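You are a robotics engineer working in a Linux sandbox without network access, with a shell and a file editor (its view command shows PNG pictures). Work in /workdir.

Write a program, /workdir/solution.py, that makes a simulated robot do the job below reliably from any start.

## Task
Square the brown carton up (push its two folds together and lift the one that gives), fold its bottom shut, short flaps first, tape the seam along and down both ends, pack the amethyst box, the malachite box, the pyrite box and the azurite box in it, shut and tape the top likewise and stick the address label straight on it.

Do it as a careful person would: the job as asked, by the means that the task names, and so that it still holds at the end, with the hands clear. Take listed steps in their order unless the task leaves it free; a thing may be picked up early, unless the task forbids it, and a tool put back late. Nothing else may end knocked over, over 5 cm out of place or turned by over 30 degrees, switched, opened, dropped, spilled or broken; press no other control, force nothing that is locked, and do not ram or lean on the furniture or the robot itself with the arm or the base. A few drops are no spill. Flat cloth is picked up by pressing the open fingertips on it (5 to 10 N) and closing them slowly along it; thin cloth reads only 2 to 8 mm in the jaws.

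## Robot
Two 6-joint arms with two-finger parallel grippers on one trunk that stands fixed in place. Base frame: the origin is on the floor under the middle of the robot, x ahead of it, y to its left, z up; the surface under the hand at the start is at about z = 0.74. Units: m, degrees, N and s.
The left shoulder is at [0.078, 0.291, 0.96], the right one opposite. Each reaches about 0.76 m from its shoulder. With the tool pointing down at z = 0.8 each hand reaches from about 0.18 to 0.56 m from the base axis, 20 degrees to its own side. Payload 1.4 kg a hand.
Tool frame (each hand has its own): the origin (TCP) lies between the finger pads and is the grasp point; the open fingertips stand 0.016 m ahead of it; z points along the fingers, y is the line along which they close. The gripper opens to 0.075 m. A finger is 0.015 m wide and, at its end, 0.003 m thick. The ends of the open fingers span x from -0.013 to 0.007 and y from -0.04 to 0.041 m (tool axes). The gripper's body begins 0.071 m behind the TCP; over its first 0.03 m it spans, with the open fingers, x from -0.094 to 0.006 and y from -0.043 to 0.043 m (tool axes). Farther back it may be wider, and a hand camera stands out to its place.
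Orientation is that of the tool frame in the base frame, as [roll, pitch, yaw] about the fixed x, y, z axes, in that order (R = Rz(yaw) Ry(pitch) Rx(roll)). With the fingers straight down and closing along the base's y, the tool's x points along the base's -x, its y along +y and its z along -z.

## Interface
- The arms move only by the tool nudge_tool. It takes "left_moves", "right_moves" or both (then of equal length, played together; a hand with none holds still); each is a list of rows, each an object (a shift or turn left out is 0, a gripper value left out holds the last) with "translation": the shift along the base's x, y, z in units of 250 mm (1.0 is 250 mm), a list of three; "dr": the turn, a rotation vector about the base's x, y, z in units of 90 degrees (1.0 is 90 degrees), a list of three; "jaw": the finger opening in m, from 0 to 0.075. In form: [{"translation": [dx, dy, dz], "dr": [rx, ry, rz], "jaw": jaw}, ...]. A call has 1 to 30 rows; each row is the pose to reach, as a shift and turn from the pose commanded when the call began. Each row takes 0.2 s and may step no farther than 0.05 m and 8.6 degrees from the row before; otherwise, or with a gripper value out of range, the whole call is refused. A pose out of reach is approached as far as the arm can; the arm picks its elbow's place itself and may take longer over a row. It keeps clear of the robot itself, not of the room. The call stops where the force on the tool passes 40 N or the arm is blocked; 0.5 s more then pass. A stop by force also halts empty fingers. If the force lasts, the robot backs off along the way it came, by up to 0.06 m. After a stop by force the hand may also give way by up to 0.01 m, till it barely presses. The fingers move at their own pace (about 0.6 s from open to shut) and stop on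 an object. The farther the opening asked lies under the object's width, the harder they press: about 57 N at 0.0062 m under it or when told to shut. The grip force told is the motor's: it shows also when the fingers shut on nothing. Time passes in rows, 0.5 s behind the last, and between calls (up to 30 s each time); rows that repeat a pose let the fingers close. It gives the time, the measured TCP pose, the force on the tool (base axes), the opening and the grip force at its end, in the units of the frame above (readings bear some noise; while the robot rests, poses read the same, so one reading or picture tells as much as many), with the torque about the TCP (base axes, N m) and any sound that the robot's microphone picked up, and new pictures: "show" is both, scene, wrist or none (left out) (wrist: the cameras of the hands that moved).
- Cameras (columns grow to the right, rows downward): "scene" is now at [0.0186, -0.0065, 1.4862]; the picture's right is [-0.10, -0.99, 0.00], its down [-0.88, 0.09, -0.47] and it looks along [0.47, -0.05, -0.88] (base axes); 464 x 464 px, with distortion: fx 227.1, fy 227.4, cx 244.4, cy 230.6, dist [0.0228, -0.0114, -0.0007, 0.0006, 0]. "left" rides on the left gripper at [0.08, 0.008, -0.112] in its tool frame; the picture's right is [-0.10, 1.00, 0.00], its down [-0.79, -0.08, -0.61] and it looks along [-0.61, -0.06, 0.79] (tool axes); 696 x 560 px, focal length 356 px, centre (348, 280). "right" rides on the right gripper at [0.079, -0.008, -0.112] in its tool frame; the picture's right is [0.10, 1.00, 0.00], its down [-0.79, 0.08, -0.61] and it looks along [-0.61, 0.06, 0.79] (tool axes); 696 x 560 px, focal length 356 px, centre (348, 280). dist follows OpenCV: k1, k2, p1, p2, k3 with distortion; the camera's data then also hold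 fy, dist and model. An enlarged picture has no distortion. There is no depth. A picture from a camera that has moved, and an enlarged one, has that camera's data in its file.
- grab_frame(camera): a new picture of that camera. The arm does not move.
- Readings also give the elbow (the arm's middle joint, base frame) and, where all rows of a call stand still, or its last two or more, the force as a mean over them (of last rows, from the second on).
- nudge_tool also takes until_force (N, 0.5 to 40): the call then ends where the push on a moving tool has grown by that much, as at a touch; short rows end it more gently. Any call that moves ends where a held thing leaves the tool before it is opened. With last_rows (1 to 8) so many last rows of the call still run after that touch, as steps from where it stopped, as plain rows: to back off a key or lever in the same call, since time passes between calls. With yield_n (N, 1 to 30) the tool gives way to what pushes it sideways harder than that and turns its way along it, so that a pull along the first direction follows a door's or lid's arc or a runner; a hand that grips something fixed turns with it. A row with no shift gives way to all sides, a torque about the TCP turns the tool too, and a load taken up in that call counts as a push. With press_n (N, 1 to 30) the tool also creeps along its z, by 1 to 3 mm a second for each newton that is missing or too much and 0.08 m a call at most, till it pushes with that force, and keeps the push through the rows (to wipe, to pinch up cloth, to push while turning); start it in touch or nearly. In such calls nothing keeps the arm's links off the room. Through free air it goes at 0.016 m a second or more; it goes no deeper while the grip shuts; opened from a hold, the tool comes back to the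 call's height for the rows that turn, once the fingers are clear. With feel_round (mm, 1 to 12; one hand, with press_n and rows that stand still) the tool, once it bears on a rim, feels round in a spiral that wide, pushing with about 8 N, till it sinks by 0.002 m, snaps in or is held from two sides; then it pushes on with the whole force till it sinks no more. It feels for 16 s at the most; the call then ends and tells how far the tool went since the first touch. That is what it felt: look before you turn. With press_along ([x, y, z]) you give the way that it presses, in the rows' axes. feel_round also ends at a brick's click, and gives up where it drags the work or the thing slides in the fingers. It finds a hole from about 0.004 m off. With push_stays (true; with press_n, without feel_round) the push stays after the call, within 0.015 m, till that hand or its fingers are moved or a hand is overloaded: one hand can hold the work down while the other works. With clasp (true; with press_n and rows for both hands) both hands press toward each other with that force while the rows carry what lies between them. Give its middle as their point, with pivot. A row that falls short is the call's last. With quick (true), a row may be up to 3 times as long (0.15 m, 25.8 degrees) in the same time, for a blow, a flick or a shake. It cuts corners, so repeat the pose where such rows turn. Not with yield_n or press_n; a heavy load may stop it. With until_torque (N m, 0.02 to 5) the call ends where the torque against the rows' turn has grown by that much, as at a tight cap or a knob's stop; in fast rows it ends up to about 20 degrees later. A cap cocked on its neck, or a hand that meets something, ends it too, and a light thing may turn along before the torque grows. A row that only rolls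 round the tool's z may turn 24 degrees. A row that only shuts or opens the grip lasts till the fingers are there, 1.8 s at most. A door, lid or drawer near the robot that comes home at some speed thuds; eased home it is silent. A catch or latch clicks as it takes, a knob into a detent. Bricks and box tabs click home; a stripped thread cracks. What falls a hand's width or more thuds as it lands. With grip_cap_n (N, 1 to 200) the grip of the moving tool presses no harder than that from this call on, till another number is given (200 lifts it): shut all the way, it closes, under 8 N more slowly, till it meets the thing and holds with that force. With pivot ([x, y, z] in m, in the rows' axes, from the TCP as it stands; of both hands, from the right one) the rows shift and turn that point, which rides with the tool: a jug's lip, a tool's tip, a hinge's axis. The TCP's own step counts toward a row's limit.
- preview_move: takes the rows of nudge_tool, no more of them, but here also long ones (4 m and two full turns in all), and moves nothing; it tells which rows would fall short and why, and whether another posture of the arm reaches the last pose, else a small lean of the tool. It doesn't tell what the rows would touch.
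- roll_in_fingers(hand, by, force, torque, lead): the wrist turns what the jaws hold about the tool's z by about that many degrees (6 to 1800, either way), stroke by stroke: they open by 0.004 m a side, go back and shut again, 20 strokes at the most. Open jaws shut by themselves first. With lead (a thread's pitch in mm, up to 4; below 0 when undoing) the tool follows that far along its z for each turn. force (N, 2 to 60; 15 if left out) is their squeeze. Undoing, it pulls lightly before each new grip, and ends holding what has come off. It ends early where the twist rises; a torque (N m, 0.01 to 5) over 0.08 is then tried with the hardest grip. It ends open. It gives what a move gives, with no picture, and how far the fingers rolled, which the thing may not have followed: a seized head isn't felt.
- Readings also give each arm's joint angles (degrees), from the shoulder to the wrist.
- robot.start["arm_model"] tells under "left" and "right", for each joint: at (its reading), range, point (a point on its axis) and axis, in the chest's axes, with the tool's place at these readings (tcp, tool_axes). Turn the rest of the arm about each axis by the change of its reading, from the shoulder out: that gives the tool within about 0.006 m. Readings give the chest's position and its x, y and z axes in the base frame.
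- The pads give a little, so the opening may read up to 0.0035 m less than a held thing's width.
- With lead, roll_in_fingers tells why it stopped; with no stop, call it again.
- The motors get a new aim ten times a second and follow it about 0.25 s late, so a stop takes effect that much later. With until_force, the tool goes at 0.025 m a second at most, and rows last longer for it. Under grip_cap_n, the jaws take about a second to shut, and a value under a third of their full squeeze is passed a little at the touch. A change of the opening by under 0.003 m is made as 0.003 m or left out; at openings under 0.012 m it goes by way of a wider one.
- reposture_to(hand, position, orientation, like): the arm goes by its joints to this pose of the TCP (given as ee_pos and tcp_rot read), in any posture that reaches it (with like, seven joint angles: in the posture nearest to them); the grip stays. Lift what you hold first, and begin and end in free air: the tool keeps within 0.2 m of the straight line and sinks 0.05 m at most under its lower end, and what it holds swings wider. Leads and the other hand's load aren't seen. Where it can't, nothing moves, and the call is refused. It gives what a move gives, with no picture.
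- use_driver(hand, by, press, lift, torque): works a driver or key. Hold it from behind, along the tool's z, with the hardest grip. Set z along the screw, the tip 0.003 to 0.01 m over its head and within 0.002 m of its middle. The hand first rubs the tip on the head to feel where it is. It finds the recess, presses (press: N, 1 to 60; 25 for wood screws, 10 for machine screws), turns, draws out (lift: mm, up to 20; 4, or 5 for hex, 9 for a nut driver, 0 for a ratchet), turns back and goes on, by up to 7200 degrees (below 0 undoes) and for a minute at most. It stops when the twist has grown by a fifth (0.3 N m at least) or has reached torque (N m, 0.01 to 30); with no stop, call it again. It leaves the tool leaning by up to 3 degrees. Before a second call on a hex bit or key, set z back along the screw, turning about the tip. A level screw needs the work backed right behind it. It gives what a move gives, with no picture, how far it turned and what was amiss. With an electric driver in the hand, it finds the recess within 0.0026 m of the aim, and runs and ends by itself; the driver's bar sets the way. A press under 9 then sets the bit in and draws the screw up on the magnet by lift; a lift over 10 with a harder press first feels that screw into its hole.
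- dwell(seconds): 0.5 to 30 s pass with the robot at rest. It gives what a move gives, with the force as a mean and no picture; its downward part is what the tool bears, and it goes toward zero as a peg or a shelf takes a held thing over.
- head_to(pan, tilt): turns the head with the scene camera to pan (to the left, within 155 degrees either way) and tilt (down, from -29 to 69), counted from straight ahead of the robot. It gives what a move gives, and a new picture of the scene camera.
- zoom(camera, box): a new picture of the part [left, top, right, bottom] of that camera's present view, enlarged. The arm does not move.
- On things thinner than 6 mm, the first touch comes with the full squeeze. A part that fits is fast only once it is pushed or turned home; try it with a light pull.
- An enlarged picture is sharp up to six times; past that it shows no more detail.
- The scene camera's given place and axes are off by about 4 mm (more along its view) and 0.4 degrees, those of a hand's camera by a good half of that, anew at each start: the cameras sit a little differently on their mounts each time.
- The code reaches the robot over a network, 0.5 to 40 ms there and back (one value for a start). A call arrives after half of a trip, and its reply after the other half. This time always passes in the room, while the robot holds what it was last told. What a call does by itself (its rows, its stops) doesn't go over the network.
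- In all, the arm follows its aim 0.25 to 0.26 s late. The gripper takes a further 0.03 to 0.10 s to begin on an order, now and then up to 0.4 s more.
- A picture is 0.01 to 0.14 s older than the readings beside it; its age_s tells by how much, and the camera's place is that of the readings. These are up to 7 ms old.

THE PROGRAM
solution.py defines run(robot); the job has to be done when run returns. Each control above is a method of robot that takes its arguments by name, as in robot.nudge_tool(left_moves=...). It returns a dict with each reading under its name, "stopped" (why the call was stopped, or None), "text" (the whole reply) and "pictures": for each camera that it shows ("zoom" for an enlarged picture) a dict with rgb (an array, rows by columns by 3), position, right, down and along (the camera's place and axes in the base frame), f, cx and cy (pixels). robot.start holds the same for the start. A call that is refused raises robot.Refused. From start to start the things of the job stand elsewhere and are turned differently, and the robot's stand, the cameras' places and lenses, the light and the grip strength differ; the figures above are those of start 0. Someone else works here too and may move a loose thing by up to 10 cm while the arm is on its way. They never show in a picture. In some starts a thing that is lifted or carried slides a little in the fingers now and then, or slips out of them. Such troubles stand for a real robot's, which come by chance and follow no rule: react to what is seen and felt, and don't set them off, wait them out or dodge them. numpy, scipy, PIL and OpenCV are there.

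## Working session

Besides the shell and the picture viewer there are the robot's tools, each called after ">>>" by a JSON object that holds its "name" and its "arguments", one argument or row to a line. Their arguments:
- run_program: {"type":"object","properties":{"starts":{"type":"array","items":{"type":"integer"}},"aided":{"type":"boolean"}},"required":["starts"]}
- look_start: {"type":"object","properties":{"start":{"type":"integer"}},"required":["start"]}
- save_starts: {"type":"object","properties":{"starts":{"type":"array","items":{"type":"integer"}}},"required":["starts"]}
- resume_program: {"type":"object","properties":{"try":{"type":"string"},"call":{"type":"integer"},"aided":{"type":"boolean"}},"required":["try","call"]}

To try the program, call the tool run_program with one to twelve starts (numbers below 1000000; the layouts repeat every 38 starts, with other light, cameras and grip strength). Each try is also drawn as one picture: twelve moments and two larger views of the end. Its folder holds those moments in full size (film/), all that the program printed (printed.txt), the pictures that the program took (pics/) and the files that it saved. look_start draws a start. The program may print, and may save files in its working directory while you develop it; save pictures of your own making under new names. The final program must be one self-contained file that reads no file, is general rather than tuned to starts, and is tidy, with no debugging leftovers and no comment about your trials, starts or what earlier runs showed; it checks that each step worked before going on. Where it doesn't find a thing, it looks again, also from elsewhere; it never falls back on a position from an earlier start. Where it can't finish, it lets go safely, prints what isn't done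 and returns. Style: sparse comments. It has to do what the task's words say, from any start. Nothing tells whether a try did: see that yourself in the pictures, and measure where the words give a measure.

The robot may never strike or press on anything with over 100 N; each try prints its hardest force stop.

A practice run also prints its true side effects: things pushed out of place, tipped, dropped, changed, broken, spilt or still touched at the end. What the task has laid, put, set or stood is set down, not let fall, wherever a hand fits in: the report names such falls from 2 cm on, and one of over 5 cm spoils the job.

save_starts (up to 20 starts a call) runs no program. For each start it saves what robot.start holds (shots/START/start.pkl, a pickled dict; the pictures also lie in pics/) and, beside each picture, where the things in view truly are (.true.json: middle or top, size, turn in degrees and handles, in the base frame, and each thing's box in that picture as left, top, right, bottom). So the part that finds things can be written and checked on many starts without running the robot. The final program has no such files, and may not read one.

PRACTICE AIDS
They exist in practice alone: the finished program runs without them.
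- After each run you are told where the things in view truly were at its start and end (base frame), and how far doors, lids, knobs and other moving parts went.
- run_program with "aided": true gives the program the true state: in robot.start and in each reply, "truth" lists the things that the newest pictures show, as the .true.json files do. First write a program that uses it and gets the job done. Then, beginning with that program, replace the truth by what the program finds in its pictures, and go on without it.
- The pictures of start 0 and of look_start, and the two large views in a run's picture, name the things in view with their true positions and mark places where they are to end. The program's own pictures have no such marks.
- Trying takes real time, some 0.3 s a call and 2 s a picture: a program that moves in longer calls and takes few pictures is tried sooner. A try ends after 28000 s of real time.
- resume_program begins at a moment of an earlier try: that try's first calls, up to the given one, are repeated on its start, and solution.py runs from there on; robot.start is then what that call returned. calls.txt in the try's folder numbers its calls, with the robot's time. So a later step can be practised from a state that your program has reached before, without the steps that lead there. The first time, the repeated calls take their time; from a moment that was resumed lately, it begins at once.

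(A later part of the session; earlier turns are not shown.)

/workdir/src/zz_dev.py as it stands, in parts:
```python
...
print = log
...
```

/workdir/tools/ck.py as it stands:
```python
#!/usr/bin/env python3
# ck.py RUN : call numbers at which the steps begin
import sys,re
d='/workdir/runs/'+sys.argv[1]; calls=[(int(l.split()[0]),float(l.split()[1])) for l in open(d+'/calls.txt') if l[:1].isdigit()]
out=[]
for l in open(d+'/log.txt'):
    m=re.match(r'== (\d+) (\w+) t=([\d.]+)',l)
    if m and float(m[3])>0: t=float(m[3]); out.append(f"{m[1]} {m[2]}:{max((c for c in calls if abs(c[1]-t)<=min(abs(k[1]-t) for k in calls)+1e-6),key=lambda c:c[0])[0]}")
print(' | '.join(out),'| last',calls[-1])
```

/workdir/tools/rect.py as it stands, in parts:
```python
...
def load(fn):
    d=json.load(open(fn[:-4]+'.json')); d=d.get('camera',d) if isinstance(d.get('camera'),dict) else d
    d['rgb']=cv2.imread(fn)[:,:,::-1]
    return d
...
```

View /workdir/runs/051_start4/film.png

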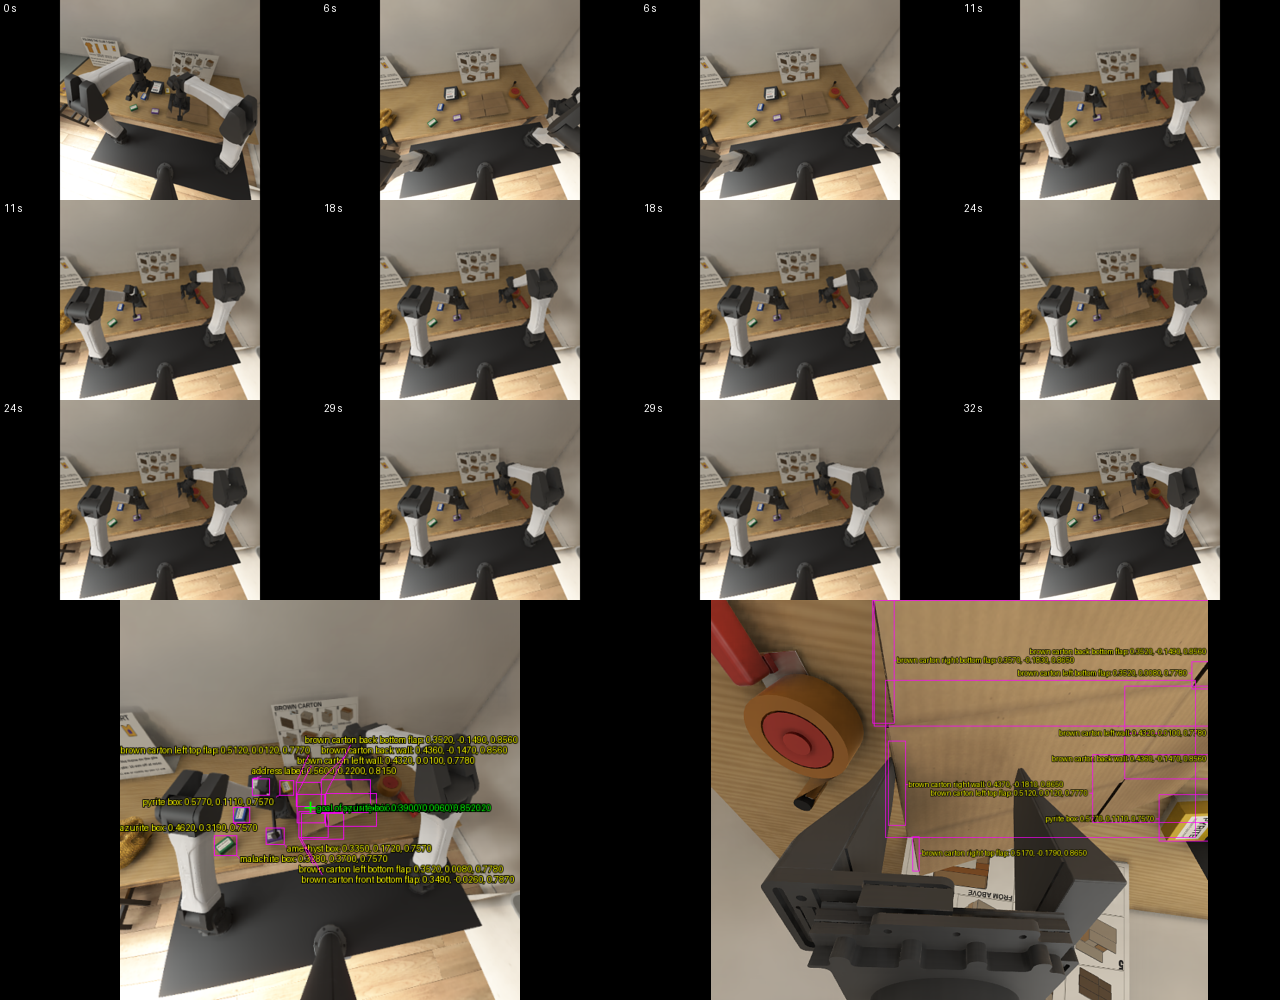

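```bash
cd /workdir; cat exp/op3.py; echo ------; cat runs/051_start0/moves.txt | cut -c1-190; echo; cat runs/051_start7/moves.txt | cut -c1-190
```

```text
def run(robot):
    b=Bot(robot); restore(b,'028_start4','030_start4')
    C=(0.43,-0.12,0.8)
    for k in (1,3,10):
        b.note(robot.dwell(seconds=k)); st(b,'dwell',[])
    RL=down(0,0,-30)
    b.move(left=[tp((0.425,-0.02,0.875),RL)]); st(b,'at',['left'])
    for d in (0.01,0.025,0.04):
        b.move(left=[tp((0.425,-0.05-d,0.875),RL)],step=0.01); st(b,'push',['left'])
        b.move(left=[tp((0.425,-0.03,0.875),RL)],step=0.01); st(b,'off',['left'])
------
3 travel<survey l[143 488 933] e[-1 2 3] w75 r[142 -484 931] e[-2 2 -0] w75 C[364 -194 746] y-83 t0 W? B?/?/0/0 T?/?/?/? 
11 travel<travel<push_open<square l[345 -2 792] e[-3 -0 2] w0 r[387 -345 808] e[-2 -1 -1] w70 C[364 -194 746] y-83 t0 W2 B0/?/0/0 T0/?/0/0 
12 settle<push_open<square_up l[346 -1 787] e[-2 1 -3] w0 r[389 -344 809] e[-0 -0 -1] w70 C[364 -194 746] y-83 t0 W2 B0/?/0/0 T0/?/0/0 
12 push_open<square_up l[347 -2 755] e[5 1 0] w0 r[394 -345 767] e[4 -0 1] w70 C[364 -194 746] y-83 t0 W2 B0/?/0/0 T0/?/0/0 
14 push_open<square_up l[349 -6 744] e[7 -2 16] w0 r[394 -345 750] e[5 -1 10] w70 C[364 -194 746] y-83 t0 W2 B0/?/0/0 T0/?/0/0 
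15 push_open<square_up r[394 -345 750] e[5 -1 3] w70 C[364 -194 746] y-83 t0 W2 B0/?/0/0 T0/?/0/0 
15 push_open<square_up r[392 -344 753] e[2 0 -1] w70 C[364 -194 746] y-83 t0 W2 B0/?/0/0 T0/?/0/0 
16 push_open<square_up r[391 -344 757] e[1 0 -1] w70 C[364 -194 746] y-83 t0 W2 B0/?/0/0 T0/?/0/0 
19 push_open<square_up l[345 -22 749] e[-6 41 -36] w0 r[385 -322 759] e[31 -46 -6] w71 C[364 -190 746] y-83 t0 W2 B0/?/0/0 T0/?/0/0 
20 push_open<square_up l[346 -22 749] e[-9 49 -47] w0 r[383 -321 775] e[33 -49 -9] w71 C[364 -190 754] y-83 t0 W9 B0/?/0/0 T0/?/0/0 
21 push_open<square_up l[346 -23 750] e[-11 65 -67] w0 r[382 -312 807] e[43 -61 -9] w71 C[363 -186 770] y-83 t0 W22 B0/?/0/0 T0/?/0/0 
22 push_open<square_up l[345 -23 749] e[-10 53 -52] w0 r[380 -305 827] e[34 -49 -6] w71 C[362 -182 780] y-83 t0 W31 B0/?/0/0 T0/?/0/0 
23 push_open<square_up l[344 -22 747] e[-8 35 -33] w0 r[381 -282 857] e[25 -29 -0] w70 C[362 -169 795] y-82 t0 W47 B0/?/0/0 T0/?/0/0 
24 push_open<square_up l[344 -21 747] e[-5 22 -19] w0 r[378 -253 879] e[17 -14 1] w70 C[360 -154 806] y-82 t0 W64 B0/?/0/0 T0/?/0/0 
25 push_open<square_up l[343 -21 746] e[-2 12 -10] w0 r[371 -220 891] e[8 -6 -0] w70 C[356 -136 814] y-83 t1 W80 B0/?/0/0 T0/?/0/0 
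26 push_open<square_up l[343 -20 746] e[0 3 -1] w0 r[365 -186 894] e[3 -5 -2] w70 C[354 -118 816] y-83 t0 W95 B0/?/0/0 T0/?/0/0 
29 push_open<square_up l[353 -45 752] e[-1 13 -13] w0 r[360 -208 896] e[4 -3 -0] w70 C[355 -142 820] y-87 t2 W97 B0/?/0/0 T0/?/0/0 
30 push_open<square_up r[360 -211 886] e[20 -1 17] w70 C[353 -144 818] y-89 t2 W96 B0/?/0/0 T0/?/0/0 
32 push_open<square_up l[354 -20 787] e[5 -2 -3] w0 C[353 -144 814] y-89 t0 W94 B0/?/0/0 T0/?/0/0 
36 travel<travel<park<push_open<s l[154 486 929] e[5 -0 -2] w0 C[353 -144 814] y-89 t0 W94 B0/?/0/0 T0/?/0/0 
39 lean_over<push_open<square_up r[356 -125 843] e[23 -9 31] w70 C[350 -98 793] y-88 t0 W135 B0/?/0/0 T1/?/0/0 
54 lean_over<push_open<square_up r[363 -232 930] e[2 1 -2] w70 C[354 -144 814] y-88 t0 W92 B-0/?/0/0 T1/?/0/0 
56 travel<travel<park<square_up l[153 486 929] e[5 0 -2] w0 r[153 -486 932] e[4 -1 2] w70 C[354 -144 814] y-88 t0 W? B?/?/0/0 T?/?/?/? 
61 travel<travel<hover<take_by_en l[325 -5 856] e[4 -0 3] w0 r[333 -281 855] e[-0 -3 2] w0 C[354 -144 814] y-88 t0 W92 B-0/0/?/0 T1/0/?/0 
62 settle<hover<take_by_ends<stan l[321 -5 852] e[-0 -0 -1] w0 r[334 -278 853] e[2 0 0] w0 C[354 -144 814] y-88 t0 W92 B-0/0/0/0 T1/0/?/? 
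63 take_by_ends<stand_up l[321 -8 829] e[0 0 0] w0 r[335 -273 813] e[0 0 0] w0 C[354 -144 814] y-88 t0 W92 B-0/0/0/0 T1/0/?/? 

3 travel<survey l[145 488 931] e[2 2 -0] w75 r[146 -487 933] e[2 -1 2] w75  W? B?/?/?/? T0/?/0/? 
11 travel<travel<push_open<square r[464 -337 792] e[-0 1 2] w0 l[384 -3 812] e[-1 -1 2] w70 C[460 -134 746] W2 B0/-0/?/0 T0/?/0/0 
11 settle<push_open<square_up l[385 -4 810] e[0 -1 0] w70 C[460 -134 746] W2 B0/-0/?/0 T0/?/0/0 
12 push_open<square_up r[465 -338 758] e[2 -1 3] w0 l[383 -2 765] e[1 -1 -2] w70 C[460 -134 746] W2 B0/-0/?/0 T0/?/0/0 
14 push_open<square_up r[465 -337 742] e[2 -1 14] w0 l[384 -1 758] e[2 0 19] w70 C[460 -134 746] W2 B0/-0/?/0 T0/?/0/0 
14 push_open<square_up l[384 -1 760] e[2 0 13] w70 C[460 -134 746] W2 B0/-0/?/0 T0/?/0/0 
15 push_open<square_up l[384 -2 760] e[1 -0 7] w70 C[460 -134 746] W2 B0/-0/?/0 T0/?/0/0 
16 push_open<square_up l[384 -2 760] e[1 -0 2] w70 C[460 -134 746] W2 B0/-0/?/0 T0/?/0/0 
18 push_open<square_up r[460 -323 743] e[37 -49 -4] w0 l[394 -29 772] e[-18 63 -47] w71 C[464 -138 746] W2 B0/-0/?/0 T0/?/0/0 
19 push_open<square_up r[454 -317 743] e[33 -48 -9] w0 l[389 -24 777] e[-22 71 -61] w71 C[458 -132 749] W2 B0/-0/?/0 T0/?/0/0 
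21 push_open<square_up r[453 -314 744] e[42 -61 -16] w0 l[389 -28 803] e[-21 91 -74] w71 C[458 -132 762] W15 B0/-0/?/0 T0/?/0/0 
22 push_open<square_up r[453 -315 743] e[34 -50 -11] w0 l[390 -34 823] e[-16 74 -54] w71 C[458 -136 772] W24 B0/-0/?/0 T0/?/0/0 
23 push_open<square_up r[452 -316 743] e[23 -35 -5] w0 l[398 -58 862] e[-6 47 -21] w71 C[464 -149 792] W43 B0/-0/?/0 T0/?/0/0 
24 push_open<square_up r[453 -317 743] e[15 -23 -0] w0 l[406 -85 886] e[1 29 -5] w70 C[469 -163 804] W60 B0/-0/?/0 T2/?/0/0 
24 push_open<square_up r[453 -318 743] e[10 -14 2] w0 l[414 -118 901] e[4 17 2] w70 C[473 -180 812] W76 B0/-0/?/0 T2/?/0/0 
26 push_open<square_up r[453 -319 743] e[4 -6 4] w0 l[425 -156 906] e[6 9 7] w70 C[478 -198 815] W93 B0/-0/?/0 T2/?/0/0 
29 push_open<square_up r[337 -283 744] e[-1 -4 -7] w0 l[354 -126 908] e[11 4 6] w70 C[392 -174 815] W96 B0/-0/0/0 T2/?/0/0 
30 push_open<square_up l[355 -127 896] e[13 -10 42] w70 C[392 -174 815] W96 B0/-0/0/0 T2/?/0/0 
32 push_open<square_up r[345 -310 787] e[-1 5 -3] w0 C[392 -174 813] W95 B0/-0/0/0 T1/?/0/0 
34 travel<travel<park<push_open<s r[143 -487 926] e[1 4 -5] w0 C[392 -174 813] W95 B0/-0/0/0 T1/?/0/0 
37 lean_over<push_open<square_up l[355 -204 859] e[26 -16 74] w70 C[390 -204 793] W135 B0/-0/0/0 T1/?/0/0 
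52 lean_over<push_open<square_up l[355 -101 927] e[1 -1 -6] w70 C[390 -147 814] W92 B0/0/0/0 T1/?/1/0 
58 travel<travel<park<square_up l[146 484 929] e[4 3 -2] w70 r[143 -488 926] e[1 3 -4] w0 C[342 -144 814] W92 B0/?/?/? T1/?/1/0 
63 travel<travel<hover<take_by_en l[427 -16 847] e[-1 3 -6] w0 r[414 -297 851] e[-3 -4 -2] w0 C[390 -147 814] y87 t0 W92 B0/0/?/0 T1/0/?/0 
64 settle<hover<take_by_ends<stan l[430 -20 853] e[2 -1 1] w0 r[419 -293 853] e[2 0 0] w0 C[390 -147 814] y87 t0 W92 B0/0/?/0 T1/0/?/0 
65 take_by_ends<stand_up l[431 -29 820] e[4 -2 7] w0 r[418 -288 816] e[3 2 3] w0 C[390 -147 814] y87 t0 W92 B0/0/0/0 T1/0/?/? 
66 settle<take_by_ends<stand_up l[428 -26 811] e[-0 1 -1] w0 r[414 -289 813] e[-0 1 0] w0 C[390 -147 814] y87 t0 W92 B0/0/0/0 T1/0/?/? 
68 take_by_ends<stand_up l[426 -53 814] e[2 14 -11] w0 r[412 -262 812] e[-0 -9 -7] w0 C[390 -146 813] y87 t0 W80 B0/0/0/0 T1/0/?/? 
72 stand_up l[349 -50 934] e[-0 -1 -6] w0 r[344 -236 924] e[0 0 -3] w0 C[342 -159 812] y105 t0 W77 B0/0/?/0 T1/0/?/0 
74 stand_up l[349 -51 906] e[-0 -3 1] w0 r[343 -235 891] e[1 1 -1] w0 C[342 -158 812] y105 t0 W76 B0/0/?/0 T1/0/?/0 
76 let_go<stand_up l[350 -8 885] e[-0 -5 -3] w0 r[348 -275 885] e[-2 2 -2] w0 C[334 -134 802] y103 t0 W56 B0/0/?/0 T1/0/?/0 
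77 let_go<stand_up l[348 21 910] e[-2 -1 -7] w0 r[348 -300 916] e[-2 2 -1] w0 C[336 -142 806] y103 t0 W63 B0/0/?/0 T1/0/?/0 
```

```bash
cd /workdir; cat exp/sq4.py; echo -----; cat exp/op0.py; echo -----; cat exp/op1.py; echo ----; cat exp/op2.py; echo; ls runs | tr '\n' ' '
```

```text
def run(robot):
    b=Bot(robot)
    C=(0.43,-0.05,0.80); cx=0.43; yB=-0.135; RR=down(-90,0)
    def fold(a,r=0.14): return vec(cx,yB-r*np.cos(np.radians(a))-0.006,0.737+r*np.sin(np.radians(a)))
    st(b,'start')
    for k in range(2):
        b.note(robot.dwell(seconds=30)); st(b,'dwell',['right'])
    for a in (100,85,70,60,50,40):
        b.move(right=[tp(fold(a,0.135)+vec(0,-0.02*(a<75),0),RR)],step=0.01); st(b,f'back {a}',['right'])
    b.move(right=[tp(fold(40)+vec(0,-0.03,0.08),RR)],step=0.01); st(b,f'off',['right'])
    b.note(robot.dwell(seconds=30)); st(b,'dwell',['right'])
    snap(b,C,90,'rel')
-----

def pt(P,R,c): return P-R@vec(*c),R
def at(b,h,c):
    p,R=b.read(h); return p+R@vec(*c)
def th(b): return (T(b,'brown carton left wall') or {'now':180-(T(b,'brown carton back wall') or {'now':999})['now']})['now']
def cs(a): return np.cos(np.radians(a))
def sn(a): return np.sin(np.radians(a))
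def tube(b):
    """middle, long axis (left wall -> right wall), axis bottom -> top"""
    g=lambda n: T(b,'brown carton '+n); a=e=m=None
    for w in ('front','back','left','right'):
        if g(w+' top flap') and g(w+' bottom flap'): a=unit(vec(*g(w+' top flap')['pivot'])-vec(*g(w+' bottom flap')['pivot']))
    if g('back wall'):
        f=vec(*T(b,'brown carton')['centre']); m=(f+vec(*g('back wall')['centre']))/2
        if a is None: a=-vec(*g('back wall')['axis'])
    for n,s in (('front bottom flap',-1),('front top flap',1),('back bottom flap',1),('back top flap',-1)):
        if g(n): e=s*vec(*g(n)['axis'])
    return m,e,a
def ts(b,tag,hands=HANDS):
    st(b,tag,hands); m,e,a=tube(b); print('       mid',m,'e',e,'a',a)
def clasp(h,P,e,sig,psi):
    n=e if h=='left' else -e; fwd=np.cross(UP,e)
    R=rot(np.cross(UP,fwd),psi)@down(yaw_of(fwd),0,-sig if h=='left' else sig)
    return pt(P-n*0.109,R,(-0.003,-0.003 if h=='left' else 0.003,0.015))
def mv(b,g,**k): return b.move(**{h:[v] for h,v in g.items()},**k)
def fold_pose(H,n,a,R,r=0.052,f=2.0,h=None):
    P=H+n*(r*sn(a)-0.007*cs(a))+UP*(r*cs(a)+0.007*sn(a))
    return loaded(h,*pt(P,R,(-0.003,0,0.013)),(n*cs(a)-UP*sn(a))*f*np.clip(a/45,0,1))
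-----

def pt(P,R,c): return P-R@vec(*c),R
def at(b,h,c):
    p,R=b.read(h); return p+R@vec(*c)
def settle(b,goals,tol=0.0007,n=4):
    for k in range(n):
        err={h:(P-at(b,h,c)) for h,(P,c) in goals.items()}
        if all(abs(e[2])<tol for e in err.values()): break
        b.move(**{h:[shift(b,h,e*vec(0.5,0.5,0.9))] for h,e in err.items()})
    return {h:np.round((P-at(b,h,c))*1000,1) for h,(P,c) in goals.items()}
def run(robot):
    b=Bot(robot)
    b.note(robot.head_to(pan=-5,tilt=58))
    th=lambda: (T(b,'brown carton left wall') or {'now':180-T(b,'brown carton back wall')['now']})['now']
    J=0.07; RR=down(0,0,16); cR=(-0.003,-J/2,0.016); RL=down(0,0,-36); cL=(-0.003,-0.003,0.016)
    c=T(b,'brown carton'); e=heading(c['yaw']); c=vec(*c['centre'][:2],0.74)
    L=c-e*0.105; F0=c+e*0.245
    b.swing(left=(*pt(L-e*0.012+UP*0.08,RL,cL),0),right=(*pt(F0+e*0.012+UP*0.08,RR,cR),J))
    b.move(left=[pt(L-e*0.012+UP*0.02,RL,cL)],right=[pt(F0+e*0.012+UP*0.02,RR,cR)]); 
    for z in (0.01,0.0,-0.005,-0.01,-0.015):
        b.move(left=[pt(L-e*0.012+UP*z,RL,cL)],right=[pt(F0+e*0.012+UP*z,RR,cR)],step=0.01); print(z,at(b,'left',cL),at(b,'right',cR),b.force('left'),b.force('right'))
    zl,zr=at(b,'left',cL)[2],at(b,'right',cR)[2]
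    wsnap(b,'left',at(b,'left',cL),50); wsnap(b,'right',at(b,'right',cR),50)
    L[2]=zl; F0[2]=zr+0.008
    b.move(left=[pt(L-e*0.012-UP*0.004,RL,cL)],right=[pt(F0+e*0.012,RR,cR)])
    print(settle(b,dict(right=(F0+e*0.010,cR))))
    off=b.aim['right'][0]-pt(F0+e*0.010,RR,cR)[0]; print('off',off)
    def go(f,z): b.move(step=0.012,turn=4,left=[loaded('left',*pt(L,RL,cL),e*f-UP*3)],right=[loaded('right',*pt(F0+UP*(z+off[2]),RR,cR),-e*f+UP*0)])
    for f in (0,2,4,8,12,16,20):
        go(f,0); print(f,th(),at(b,'left',cL),at(b,'right',cR),b.force('left'),b.force('right'))
        if f in (4,12): wsnap(b,'left',at(b,'left',cL),50); wsnap(b,'right',at(b,'right',cR),50)
        if f>=8:
            go(f,0.02); print('  lift',f,th(),at(b,'left',cL),at(b,'right',cR),tstate(b)[:50])
            if th()>6: break
    snap(b,(0.43,-0.1,0.78),80,'end')
----

def run(robot):
    b=Bot(robot); restore(b,'028_start4')
    J=0.07; RR=down(0,0,16); cR=(-0.003,-J/2,0.016); RL=down(0,0,-36); cL=(-0.003,-0.003,0.016)
    e=-EY; L=vec(0.43,0.068,0.745); F0=vec(0.43,-0.272,0.744); C=(0.43,-0.12,0.8)
    def F(a): return F0+UP*0.14*sn(a)-e*0.14*(1-cs(a))
    for a,f in ((20,18),(30,14),(45,10),(60,7),(75,5),(92,3)):
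        u=unit(L-F(a))
        b.move(step=0.012,turn=4,left=[loaded('left',*pt(L,RL,cL),e*f-UP*2)],right=[loaded('right',*pt(F(a),RR,cR),u*f)]); st(b,f'open {a}')
    s=e*0.12
    b.move(step=0.012,left=[loaded('left',*pt(L+UP*0.005+s*k,RL,cL),e*3) for k in (0,1)],right=[loaded('right',*pt(F(92)+s*k,RR,cR),u*3) for k in (0,1)])
    snap(b,C,80,'90')
    cN=(-0.003,J/2,0.016)
    N=at(b,'right',cN); N[2]=0.888; R2=down(0,0,8)
    b.move(right=[loaded('right',*pt(N,R2,cN),vec(0,2,-8))],step=0.01); st(b,'press')
    b.move(left=[pt(L+s-e*0.08+UP*0.04,RL,cL),pt(L-e*0.05+UP*0.15,RL,cL)]); st(b,'left off',['right'])
    for a in (105,120,140,160,178):
        b.move(right=[loaded('right',*pt(N+vec(0,-0.14*cs(a),0.14*(sn(a)-1)),R2,cN),vec(0,0,-7))],step=0.012); st(b,f'over {a}',['right'])
    snap(b,C,80,'flat')
    for a in (150,120,100,80):
        b.move(right=[pt(N+vec(0,-0.14*cs(a),0.14*(sn(a)-1)+0.004),R2,cN)],step=0.012); st(b,f'back {a}',['right'])
    b.move(right=[shift(b,'right',(0,-0.03,0.05))]); snap(b,C,80,'free')

002_start1 004_start0 005_start18 006_start14 006_start7 007_start18 008_start18 009_start25 010_start25 011_start25 012_start4 013_start4 014_start4 015_start4 016_start4 017_start4 018_start4 019_start4 020_start4 021_start4 022_start4 023_start4 024_start4 025_start4 026_start4 027_start4 028_start4 029_start4 030_start4 031_start4 032_start4 033_start4 034_start4 034_start45 035_start4 036_start4 037_start4 038_start4 039_start4 040_start4 041_start4 042_start4 043_start4 044_start4 045_start4 046_start4 047_start4 048_start0 048_start1 048_start2 048_start3 049_start4 050_start4 051_start0 051_start4 051_start7 
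```

```bash
cd /workdir; cut -c1-220 runs/028_start4/log.txt 2>/dev/null || cut -c1-220 runs/028_start4/printed.txt; echo; cut -c1-220 runs/030_start4/log.txt | head -20; python3 - <<'E'
import json,glob
t=json.load(open(sorted(glob.glob('/workdir/shots/4/**/*scene*.true.json',recursive=True))[0]))
for k in (t if isinstance(t,list) else t.get('things',t)):
    if 'carton' in k['name']: print({a:b for a,b in k.items() if a!='box'})
E
```

```text
0.01 [0.4334 0.0829 0.7531] [ 0.4331 -0.2939  0.7526] [0.3 1.2 0.8] [ 0.5 -0.2  0.2]
0.0 [0.4329 0.0828 0.7445] [ 0.432  -0.2935  0.7415] [-1.   0.9  3.7] [-0.4 -0.7  0.3]
-0.005 [0.4328 0.0826 0.7442] [ 0.4329 -0.2935  0.7394] [-4.2  2.4  4.8] [-0.3  0.   3.1]
-0.01 [0.4329 0.0826 0.7442] [ 0.433  -0.2939  0.739 ] [-2.4  3.1  5.3] [-0.2 -0.7  5.5]
-0.015 [0.4328 0.0828 0.7441] [ 0.4334 -0.2937  0.7388] [-4.3  4.3  7.7] [ 0.6 -1.4  6.9]
{'right': array([-0.1,  1.3, -0.4])}
off [0.0001 0.0012 0.0028]
0 2.0 [0.4328 0.0824 0.7439] [ 0.4295 -0.2825  0.7473] [1.1 5.9 6.6] [ 0.3 -1.   0. ]
2 2.0 [0.4303 0.071  0.7444] [ 0.4289 -0.274   0.7479] [-2.   3.   4.2] [ 2.7 -1.5 -1.2]
4 2.0 [0.4303 0.0706 0.7448] [ 0.4291 -0.2724  0.748 ] [-0.6  3.8  2.4] [ 2.  -3.3  0. ]
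8 2.0 [0.4302 0.0694 0.7459] [ 0.428  -0.2707  0.7487] [ 1.8  8.  -0.4] [-1.8 -5.6  0.3]
  lift 8 2.0 [0.43   0.0697 0.7454] [ 0.4275 -0.2701  0.7664] C[0.43, -0.031, 0.747] y-90 t3 W 2/2/178 B(l/r/f/b
12 4.8 [0.4297 0.0685 0.7456] [ 0.4307 -0.2688  0.7545] [-3.2 12.7  2.1] [ -1.4 -11.1   0.4]
  lift 12 4.8 [0.4298 0.0687 0.7458] [ 0.427  -0.2687  0.7655] C[0.429, -0.031, 0.745] y-90 t2 W 5/5/175 B(l/r/f/
16 5.3 [0.4295 0.0665 0.7461] [ 0.4285 -0.2676  0.7556] [ 0.9 15.5  3.4] [ -0.8 -14.2   1.2]
  lift 16 9.9 [0.4297 0.0658 0.7462] [ 0.4292 -0.2671  0.7677] C[0.43, -0.032, 0.742] y-90 t0 W 10/10/170 B(l/r/f
[end] t=18.9 |l tip[430 68 744] e[6 49 -21] a11 F[1 14 3] w0 |r tip[429 -234 779] e[7 -59 -21] a13 F[1 -14 0] w71 
      C[0.43, -0.032, 0.742] y-90 t0 W 10/?/170 B(l/r/f/b) 0/-0/0/0 T(l/r/f/b) 0/?/0/0

[open 20] t=20.1 |l tip[429 67 745] e[7 59 -30] a14 F[-1 17 0] w0 |r tip[430 -226 803] e[8 -73 -16] a15 F[1 -18 4] w72 
      C[0.43, -0.033, 0.742] y-90 t0 W 20/21/159 B(l/r/f/b) 0/-0/?/0 T(l/r/f/b) 0/-0/?/0
[open 30] t=21.1 |l tip[429 69 744] e[4 46 -22] a10 F[-1 13 2] w0 |r tip[430 -218 821] e[5 -57 -12] a12 F[-2 -11 3] w71 
      C[0.431, -0.033, 0.742] y-90 t0 W 29/29/151 B(l/r/f/b) 0/-0/?/0 T(l/r/f/b) 0/-0/?/0
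[open 45] t=22.0 |l tip[430 70 744] e[3 33 -13] a7 F[3 10 2] w0 |r tip[430 -197 851] e[1 -40 -4] a8 F[1 -7 3] w70 
      C[0.43, -0.033, 0.742] y-90 t0 W 45/45/135 B(l/r/f/b) 0/-0/?/0 T(l/r/f/b) 0/-0/?/0
[open 60] t=23.2 |l tip[430 70 744] e[2 23 -6] a5 F[0 7 1] w0 |r tip[430 -166 875] e[-0 -24 1] a5 F[-0 -5 5] w70 
      C[0.43, -0.033, 0.743] y-90 t0 W 62/62/118 B(l/r/f/b) 0/-0/?/0 T(l/r/f/b) 0/-0/?/0
[open 75] t=24.3 |l tip[430 71 743] e[2 16 -3] a3 F[2 3 1] w0 |r tip[429 -132 890] e[-1 -15 3] a3 F[-3 -3 3] w70 
      C[0.43, -0.034, 0.743] y-90 t1 W 78/78/102 B(l/r/f/b) 0/-0/?/0 T(l/r/f/b) 0/-0/?/0
[open 92] t=25.5 |l tip[430 72 743] e[2 9 1] a2 F[1 4 4] w0 |r tip[428 -92 894] e[-2 -9 3] a1 F[-5 -4 0] w70 
      C[0.43, -0.034, 0.743] y-90 t1 W 94/94/86 B(l/r/f/b) 0/-0/?/0 T(l/r/f/b) 0/-0/?/0
[90] t=28.6 |l tip[428 -53 749] e[-2 10 -8] a3 F[0 3 0] w0 |r tip[430 -209 893] e[-0 -5 2] a2 F[1 -1 1] w70 
      C[0.43, -0.158, 0.746] y-89 t2 W 100/100/80 B(l/r/f/b) 0/-0/0/0 T(l/r/f/b) 0/-0/?/0
[press] t=29.9 |l tip[428 -53 749] e[-2 10 -8] a3 F[-0 2 -1] w0 |r tip[430 -207 886] e[0 -3 21] a2 F[-0 -0 9] w70 
      C[0.43, -0.158, 0.746] y-89 t2 W 100/100/80 B(l/r/f/b) 0/-0/0/0 T(l/r/f/b) 1/-0/?/0
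[left off] t=32.2 |r tip[430 -206 886] e[0 -2 21] a1 F[-2 -0 10] w70 
      C[0.43, -0.158, 0.742] y-89 t0 W 98/98/82 B(l/r/f/b) 0/-0/0/0 T(l/r/f/b) 1/-0/?/0
[over 105] t=33.4 |r tip[429 -174 878] e[1 4 17] a2 F[2 1 8] w70 
      C[0.43, -0.158, 0.742] y-89 t0 W 112/112/68 B(l/r/f/b) 0/-0/0/0 T(l/r/f/b) 1/-0/?/0
{'name': 'brown carton', 'centre': [0.43, -0.035, 0.742], 'size': [0.21, 0.096, 0.004], 'yaw': -90.0, 'tilt': 0, 'foot_top_z': [0.74, 0.743]}
{'name': 'brown carton inside', 'top': [0.387, -0.035, 0.813], 'size': [0.198, 0.128], 'yaw': -90.0}
{'name': 'brown carton left bottom flap', 'centre': [0.35, 0.0, 0.748], 'handles': [[0.322, -0.022, 0.749]], 'moves': 'turns', 'axis': [0.0, -1.0, 0.03], 'pivot': [0.385, 0.0, 0.748], 'now': 0.0, 'shut_open': [90.0, 0.0]}
{'name': 'brown carton front bottom flap', 'centre': [0.346, -0.035, 0.742], 'handles': [[0.318, -0.001, 0.742]], 'moves': 'turns', 'axis': [0.0, 1.0, 0.0], 'pivot': [0.381, -0.035, 0.742], 'now': 0.0, 'shut_open': [90.0, 0.0]}
{'name': 'brown carton left wall', 'centre': [0.429, 0.0, 0.748], 'moves': 'turns', 'axis': [-1.0, 0.0, 0.0], 'pivot': [0.43, -0.07, 0.749], 'now': 2.0, 'shut_open': [90.0, 0.0]}
{'name': 'brown carton back bottom flap', 'centre': [0.346, -0.175, 0.751], 'handles': [[0.318, -0.209, 0.751]], 'moves': 'turns', 'axis': [0.0, -1.0, 0.0], 'pivot': [0.381, -0.175, 0.751], 'now': 0.0, 'shut_open': [90.0, 0.0]}
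{'name': 'brown carton back wall', 'centre': [0.43, -0.175, 0.751], 'moves': 'turns', 'axis': [-1.0, 0.0, 0.0], 'pivot': [0.43, -0.28, 0.749], 'now': 178.0, 'shut_open': [90.0, 0.0]}
{'name': 'brown carton left top flap', 'centre': [0.509, 0.0, 0.748], 'handles': [[0.537, 0.0, 0.748]], 'moves': 'turns', 'axis': [0.0, 1.0, -0.03], 'pivot': [0.474, 0.0, 0.748], 'now': 0.0, 'shut_open': [90.0, 0.0]}
{'name': 'brown carton front top flap', 'centre': [0.513, -0.035, 0.742], 'handles': [[0.541, -0.035, 0.742]], 'moves': 'turns', 'axis': [0.0, -1.0, 0.0], 'pivot': [0.478, -0.035, 0.742], 'now': 0.0, 'shut_open': [90.0, 0.0]}
{'name': 'brown carton back top flap', 'centre': [0.513, -0.175, 0.751], 'handles': [[0.541, -0.175, 0.751]], 'moves': 'turns', 'axis': [0.0, 1.0, 0.0], 'pivot': [0.478, -0.175, 0.751], 'now': 0.0, 'shut_open': [90.0, 0.0]}
```

View /workdir/runs/051_start7/film.png

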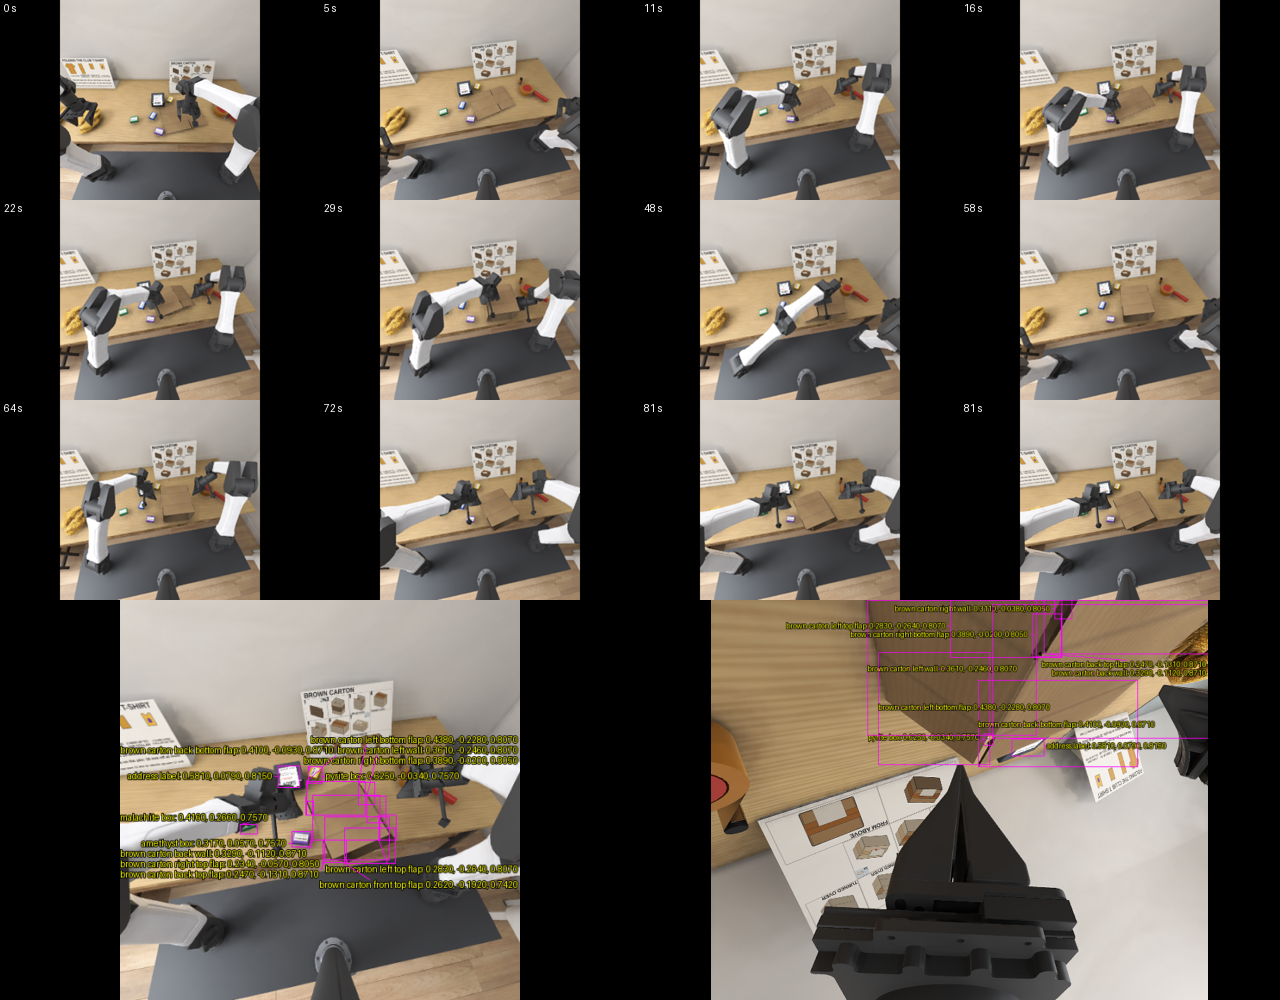

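```bash
cd /workdir; ls runs/051_start7 runs/051_start7/film runs/051_start7/looks; tail -3 runs/051_start0/calls.txt | cut -c1-600
```

```text
runs/051_start7:
calls.txt
ck_00.pkl
ck_01.pkl
ck_02.pkl
film
film.png
log.txt
looks
moves.txt
pics
printed.txt
solution.py

runs/051_start7/film:
00_0s.png
01_5s.png
02_11s.png
03_16s.png
04_22s.png
05_29s.png
06_48s.png
07_58s.png
08_64s.png
09_72s.png
10_81s.png
11_81s.png

runs/051_start7/looks:
00004.5_000.pkl
00004.5_001.pkl
00004.5_002.pkl
00004.5_003.pkl
00011.3_004.pkl
00057.9_005.pkl
00063.7_006.pkl
00077.0_007.pkl
00077.0_008.pkl
00077.0_009.pkl
34 61.7 s zoom
35 62.8 s nudge_tool
36 62.8 s zoom
```

```bash
cd /workdir; for r in 031 032 033; do echo "## $r"; cut -c1-170 runs/${r}_start4/log.txt | head -30; done; cat exp/cl1.py | head -40; python3 tools/ck.py 051_start7;  python3 tools/ck.py 051_start0
```

```text
## 031
[dwell] t=48.2 
      C[0.423, -0.157, 0.742] y-89 t0 W 89/89/91 B(l/r/f/b) -0/-0/?/0 T(l/r/f/b) 1/-0/?/0
[dwell] t=51.7 
      C[0.423, -0.157, 0.742] y-89 t0 W 89/89/91 B(l/r/f/b) -0/-0/?/0 T(l/r/f/b) 1/-0/?/0
[dwell] t=62.3 
      C[0.423, -0.157, 0.742] y-89 t0 W 89/89/91 B(l/r/f/b) -0/-0/?/0 T(l/r/f/b) 1/-0/?/0
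[at] t=63.8 |l tip[424 -18 871] e[-1 2 -4] a0 F[-4 1 -0] w0 
      C[0.423, -0.157, 0.742] y-89 t0 W 89/89/91 B(l/r/f/b) -0/-0/?/0 T(l/r/f/b) 1/-0/?/0
[push] t=65.2 |l tip[425 -59 871] e[0 1 -4] a0 F[-4 2 -0] w0 
      C[0.423, -0.157, 0.742] y-89 t0 W 84/84/96 B(l/r/f/b) -0/-0/?/0 T(l/r/f/b) 1/-0/?/0
[off] t=66.3 |l tip[424 -29 868] e[-1 1 -7] a1 F[1 -1 0] w0 
      C[0.423, -0.157, 0.742] y-89 t0 W 84/84/96 B(l/r/f/b) -0/-0/?/0 T(l/r/f/b) 1/-0/?/0
[push] t=67.9 |l tip[426 -73 873] e[1 2 -2] a0 F[-3 2 -0] w0 
      C[0.423, -0.157, 0.742] y-89 t0 W 78/78/102 B(l/r/f/b) -0/-0/?/0 T(l/r/f/b) 1/-0/?/0
[off] t=69.4 |l tip[424 -30 868] e[-1 0 -7] a1 F[3 -2 0] w0 
      C[0.423, -0.157, 0.742] y-89 t0 W 78/78/102 B(l/r/f/b) -0/-0/?/0 T(l/r/f/b) 1/-0/?/0
[push] t=71.2 |l tip[424 -88 873] e[-1 2 -2] a0 F[-3 3 -1] w0 
      C[0.424, -0.157, 0.742] y-89 t0 W 72/72/108 B(l/r/f/b) -0/-0/?/0 T(l/r/f/b) 1/-0/?/0
[off] t=72.9 |l tip[423 -31 867] e[-1 -1 -8] a1 F[2 -1 -1] w0 
      C[0.424, -0.157, 0.742] y-89 t0 W 72/72/108 B(l/r/f/b) -0/-0/?/0 T(l/r/f/b) 1/-0/?/0
## 032
[ 0.423  -0.158   0.8135] [ 0.01 -1.    0.  ] [0.9999 0.0112 0.    ]
[pre] t=50.0 |l tip[389 -31 809] e[-1 1 -2] a1 F[-0 2 1] w0 |r tip[401 -281 803] e[7 3 -9] a1 F[0 -0 1] w0 
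      C[0.423, -0.157, 0.742] y-89 t0 W 89/89/91 B(l/r/f/b) -0/-0/0/0 T(l/r/f/b) 1/-0/?/?
[clasp] t=51.5 |l tip[391 -50 815] e[1 18 -16] a5 F[-2 5 3] w0 |r tip[399 -266 801] e[14 -12 -14] a4 F[-0 -6 -0] w0 
      C[0.427, -0.152, 0.742] y-89 t0 W 86/86/94 B(l/r/f/b) -0/-0/0/0 T(l/r/f/b) 1/-0/?/0
[0.02 -45] t=52.6 |l tip[388 -48 824] e[-1 21 -26] a6 F[-0 3 -2] w0 |r tip[398 -263 819] e[13 -10 -17] a3 F[0 -4 -2] w0 
      C[0.421, -0.149, 0.753] y-89 t4 W 83/83/97 B(l/r/f/b) -0/-0/0/0 T(l/r/f/b) 1/-0/?/0
       mid [ 0.425  -0.1535  0.8245] e [ 0.03 -1.    0.05] a [ 0.9987  0.0224 -0.0449]
[0.06 -45] t=53.7 |l tip[387 -47 863] e[-2 20 -27] a6 F[0 3 -2] w0 |r tip[396 -263 858] e[10 -9 -17] a3 F[0 -3 -2] w0 
      C[0.401, -0.149, 0.786] y-88 t19 W 81/81/99 B(l/r/f/b) -0/-0/0/0 T(l/r/f/b) 1/-0/?/0
       mid [ 0.4235 -0.154   0.854 ] e [ 0.04 -1.    0.07] a [ 0.9486  0.0113 -0.3162]
[0.11 -45] t=55.1 |l tip[387 -48 913] e[-1 19 -26] a6 F[0 3 -2] w0 |r tip[397 -263 908] e[11 -10 -18] a3 F[1 -4 -0] w0 
      C[0.362, -0.152, 0.839] y-86 t50 W 81/81/99 B(l/r/f/b) -0/-0/0/0 T(l/r/f/b) 1/-0/0/?
       mid [ 0.4165 -0.1555  0.886 ] e [ 0.08 -0.99  0.08] a [ 0.6545 -0.0113 -0.756 ]
[0.11 -20] t=56.8 |l tip[387 -48 918] e[-2 17 -17] a5 F[-4 6 -1] w0 |r tip[397 -264 910] e[10 -10 -17] a4 F[-2 -3 -1] w0 
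      C[0.344, -0.153, 0.855] y-84 t66 W 80/80/100 B(l/r/f/b) -0/-0/0/0 T(l/r/f/b) 1/-0/?/0
       mid [ 0.4095 -0.1565  0.884 ] e [ 0.11 -0.99  0.06] a [ 0.4061 -0.0113 -0.9138]
[0.11 5] t=58.7 |l tip[386 -50 919] e[-2 13 -12] a4 F[-6 6 -1] w0 |r tip[396 -259 914] e[6 -6 -15] a2 F[-2 -3 -0] w0 
      C[0.323, -0.15, 0.902] y-76 t111 W 68/68/112 B(l/r/f/b) -0/-0/0/0 T(l/r/f/b) 1/-0/0/?
       mid [ 0.3895 -0.1595  0.878 ] e [ 0.24 -0.97 -0.02] a [-0.3528 -0.0683 -0.9332]
[up] t=58.7 |l tip[386 -50 919] e[-2 13 -12] a4 F[-6 6 -1] w0 |r tip[396 -259 914] e[6 -6 -15] a2 F[-2 -3 -0] w0 
      C[0.323, -0.15, 0.902] y-76 t111 W 68/68/112 B(l/r/f/b) -0/-0/0/0 T(l/r/f/b) 1/-0/?/?
[3] t=59.7 |l tip[386 -51 918] e[-2 9 -10] a3 F[-4 5 -1] w0 |r tip[396 -260 914] e[6 -2 -14] a1 F[1 -2 1] w0 
      C[0.323, -0.151, 0.902] y-76 t111 W 68/68/112 B(l/r/f/b) -0/-0/0/0 T(l/r/f/b) 1/-0/?/?
       mid [ 0.39   -0.16    0.8775] e [ 0.24 -0.97 -0.02] a [-0.3525 -0.0796 -0.9324]
[2] t=60.5 |l tip[386 -51 919] e[-2 5 -8] a2 F[1 0 0] w0 |r tip[395 -260 913] e[5 1 -12] a1 F[1 -1 -0] w0 
      C[0.323, -0.15, 0.901] y-76 t111 W 68/68/112 B(l/r/f/b) -0/-0/0/0 T(l/r/f/b) 1/-0/?/?
       mid [ 0.39   -0.16    0.8775] e [ 0.24 -0.97 -0.02] a [-0.3428 -0.0686 -0.9369]
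[0.095] t=61.5 |l tip[387 -52 910] e[-1 8 -4] a2 F[-1 1 1] w0 |r tip[394 -260 901] e[5 -2 -11] a1 F[-1 -0 0] w0 
      C[0.324, -0.15, 0.893] y-75 t107 W 66/66/114 B(l/r/f/b) -0/-0/0/0 T(l/r/f/b) 1/-0/?/?
## 033
{'left': array([ 0.341, -0.059,  0.903]), 'right': array([ 0.424, -0.255,  0.903])}
   !! reach right -1 [-18.  36.  72.  89.  59. -21.]
[pre] t=67.0 |l tip[321 -31 936] e[-1 -0 -8] a1 F[0 2 -1] w0 |r tip[411 -277 932] e[6 5 -13] a1 F[3 -1 1] w0 
      C[0.31, -0.158, 0.859] y-67 t90 W 66/66/114 B(l/r/f/b) -0/0/0/0 T(l/r/f/b) 1/-0/?/?
[0] t=68.1 |l tip[320 -52 948] e[-2 1 -4] a0 F[-1 2 -1] w0 |r tip[409 -257 936] e[5 4 -16] a1 F[0 -0 -1] w0 
      C[0.311, -0.157, 0.859] y-66 t90 W 67/67/113 B(l/r/f/b) -0/0/0/0 T(l/r/f/b) 1/-0/?/?
[20] t=69.4 |l tip[315 -60 947] e[-6 14 -5] a3 F[-2 3 0] w0 |r tip[415 -246 939] e[11 -6 -13] a3 F[-4 -3 -2] w0 
      C[0.312, -0.16, 0.859] y-61 t90 W 67/67/113 B(l/r/f/b) 7/5/-0/0 T(l/r/f/b) 1/-0/?/?
[40] t=70.5 |l tip[311 -73 936] e[-10 20 -7] a5 F[-5 7 -1] w0 |r tip[425 -234 935] e[21 -12 -8] a6 F[1 -2 0] w0 
      C[0.315, -0.162, 0.859] y-47 t90 W 54/54/126 B(l/r/f/b) 6/6/-2/-1 T(l/r/f/b) 1/-0/?/?
[] t=70.5 |l tip[311 -73 936] e[-10 20 -7] a5 F[-5 7 -1] w0 |r tip[425 -234 935] e[21 -12 -8] a6 F[1 -2 0] w0 
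      C[0.315, -0.162, 0.859] y-47 t90 W 54/54/126 B(l/r/f/b) 6/6/-2/-1 T(l/r/f/b) 1/-0/0/0
[60] t=71.6 |l tip[316 -92 924] e[-5 11 -3] a3 F[-4 7 -1] w0 |r tip[417 -216 921] e[13 -6 -9] a3 F[0 -2 -0] w0 
      C[0.312, -0.16, 0.859] y-33 t90 W 35/35/145 B(l/r/f/b) 4/2/-1/-1 T(l/r/f/b) 1/-0/0/0
[80] t=72.5 |l tip[317 -100 918] e[-3 7 10] a1 F[-1 3 4] w0 |r tip[420 -210 908] e[17 -6 -4] a4 F[2 -2 4] w0 
      C[0.309, -0.16, 0.859] y-29 t90 W 30/30/150 B(l/r/f/b) 4/3/-2/-2 T(l/r/f/b) 1/-0/-0/-0
[100] t=73.7 |l tip[318 -101 915] e[-1 5 26] a1 F[-7 8 8] w0 |r tip[424 -209 902] e[20 -3 9] a5 F[1 -3 10] w0 
      C[0.309, -0.159, 0.859] y-28 t90 W 29/29/151 B(l/r/f/b) 4/4/-2/-2 T(l/r/f/b) 1/-0/-1/-1
[] t=73.7 |l tip[318 -101 915] e[-1 5 26] a1 F[-7 8 8] w0 |r tip[424 -209 902] e[20 -3 9] a5 F[1 -3 10] w0 
      C[0.309, -0.159, 0.859] y-28 t90 W 29/29/151 B(l/r/f/b) 4/4/-2/-2 T(l/r/f/b) 1/-0/-1/-1
[120] t=74.8 |l tip[320 -102 894] e[1 -4 23] a3 F[-1 4 6] w0 |r tip[427 -207 897] e[23 4 21] a7 F[3 -4 17] w0 
      C[0.311, -0.156, 0.859] y-28 t90 W 25/25/155 B(l/r/f/b) 5/1/-3/-1 T(l/r/f/b) 1/-0/-3/-0
[140] t=75.8 |l tip[321 -101 893] e[2 -15 36] a5 F[-1 2 14] w0 |r tip[426 -208 896] e[22 15 34] a8 F[0 -2 21] w0 
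      C[0.312, -0.155, 0.859] y-28 t90 W 25/25/155 B(l/r/f/b) 2/1/-6/-1 T(l/r/f/b) 1/-0/-4/1
[] t=75.8 |l tip[321 -101 893] e[2 -15 36] a5 F[-1 2 14] w0 |r tip[426 -208 896] e[22 15 34] a8 F[0 -2 21] w0 
      C[0.312, -0.155, 0.859] y-28 t90 W 25/25/155 B(l/r/f/b) 2/1/-6/-1 T(l/r/f/b) 1/-0/-4/1
[free] t=79.2 |l tip[318 -25 957] e[-1 -0 -8] a1 F[-0 -0 -1] w0 |r tip[407 -279 958] e[4 4 -12] a1 F[-1 -0 -2] w0 
      C[0.303, -0.182, 0.859] y-32 t90 W 56/56/124 B(l/r/f/b) 1/1/-1/0 T(l/r/f/b) 1/0/?/?

def run(robot):
    b=Bot(robot); restore(b,'028_start4','030_start4')
    m,e,a=tube(b); e=heading(yaw_of(e)); print(m,e,a); fwd=np.cross(UP,e); C=(0.43,-0.12,0.84)
    P=m-fwd*0.033; sig=35
    def both(P,psi,f,off=0): return {h:loaded(h,*clasp(h,P-(e if h=='left' else -e)*off,e,sig,psi),(e if h=='left' else -e)*f+UP*0.35*(f>1)) for h in HANDS}
    g=both(P+UP*0.1,-45,0,0.04); b.swing(**{h:(*g[h],0) for h in g})
    b.move(**{h:[v] for h,v in both(P,-45,0,0.015).items()}); st(b,'pre')
    b.move(**{h:[v] for h,v in both(P,-45,4).items()},step=0.01); snap(b,C,80,'clasp',True)
    for z,psi in ((0.02,-45),(0.06,-45),(0.11,-45),(0.11,-20),(0.11,5)):
        b.move(**{h:[v] for h,v in both(P+UP*z,psi,4).items()},step=0.015,turn=5); ts(b,f'{z} {psi}')
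    snap(b,C,80,'up',True)
    for f in (3,2):
        b.move(**{h:[v] for h,v in both(P+UP*z,psi,f).items()},step=0.015,turn=5); ts(b,f'{f}')
    for z in (0.095,0.08,0.07):
        b.move(**{h:[v] for h,v in both(P+UP*z,psi,3).items()},step=0.01,turn=5); ts(b,f'{z}')
    b.move(**{h:[v] for h,v in both(P+UP*z,psi,0,0.03).items()},step=0.01); snap(b,C,80,'free',True); ts(b,'end')
1 square_up:3 | 2 stand_up:31 | last (44, 80.6)
1 square_up:4 | 2 stand_up:31 | last (36, 62.8)
```

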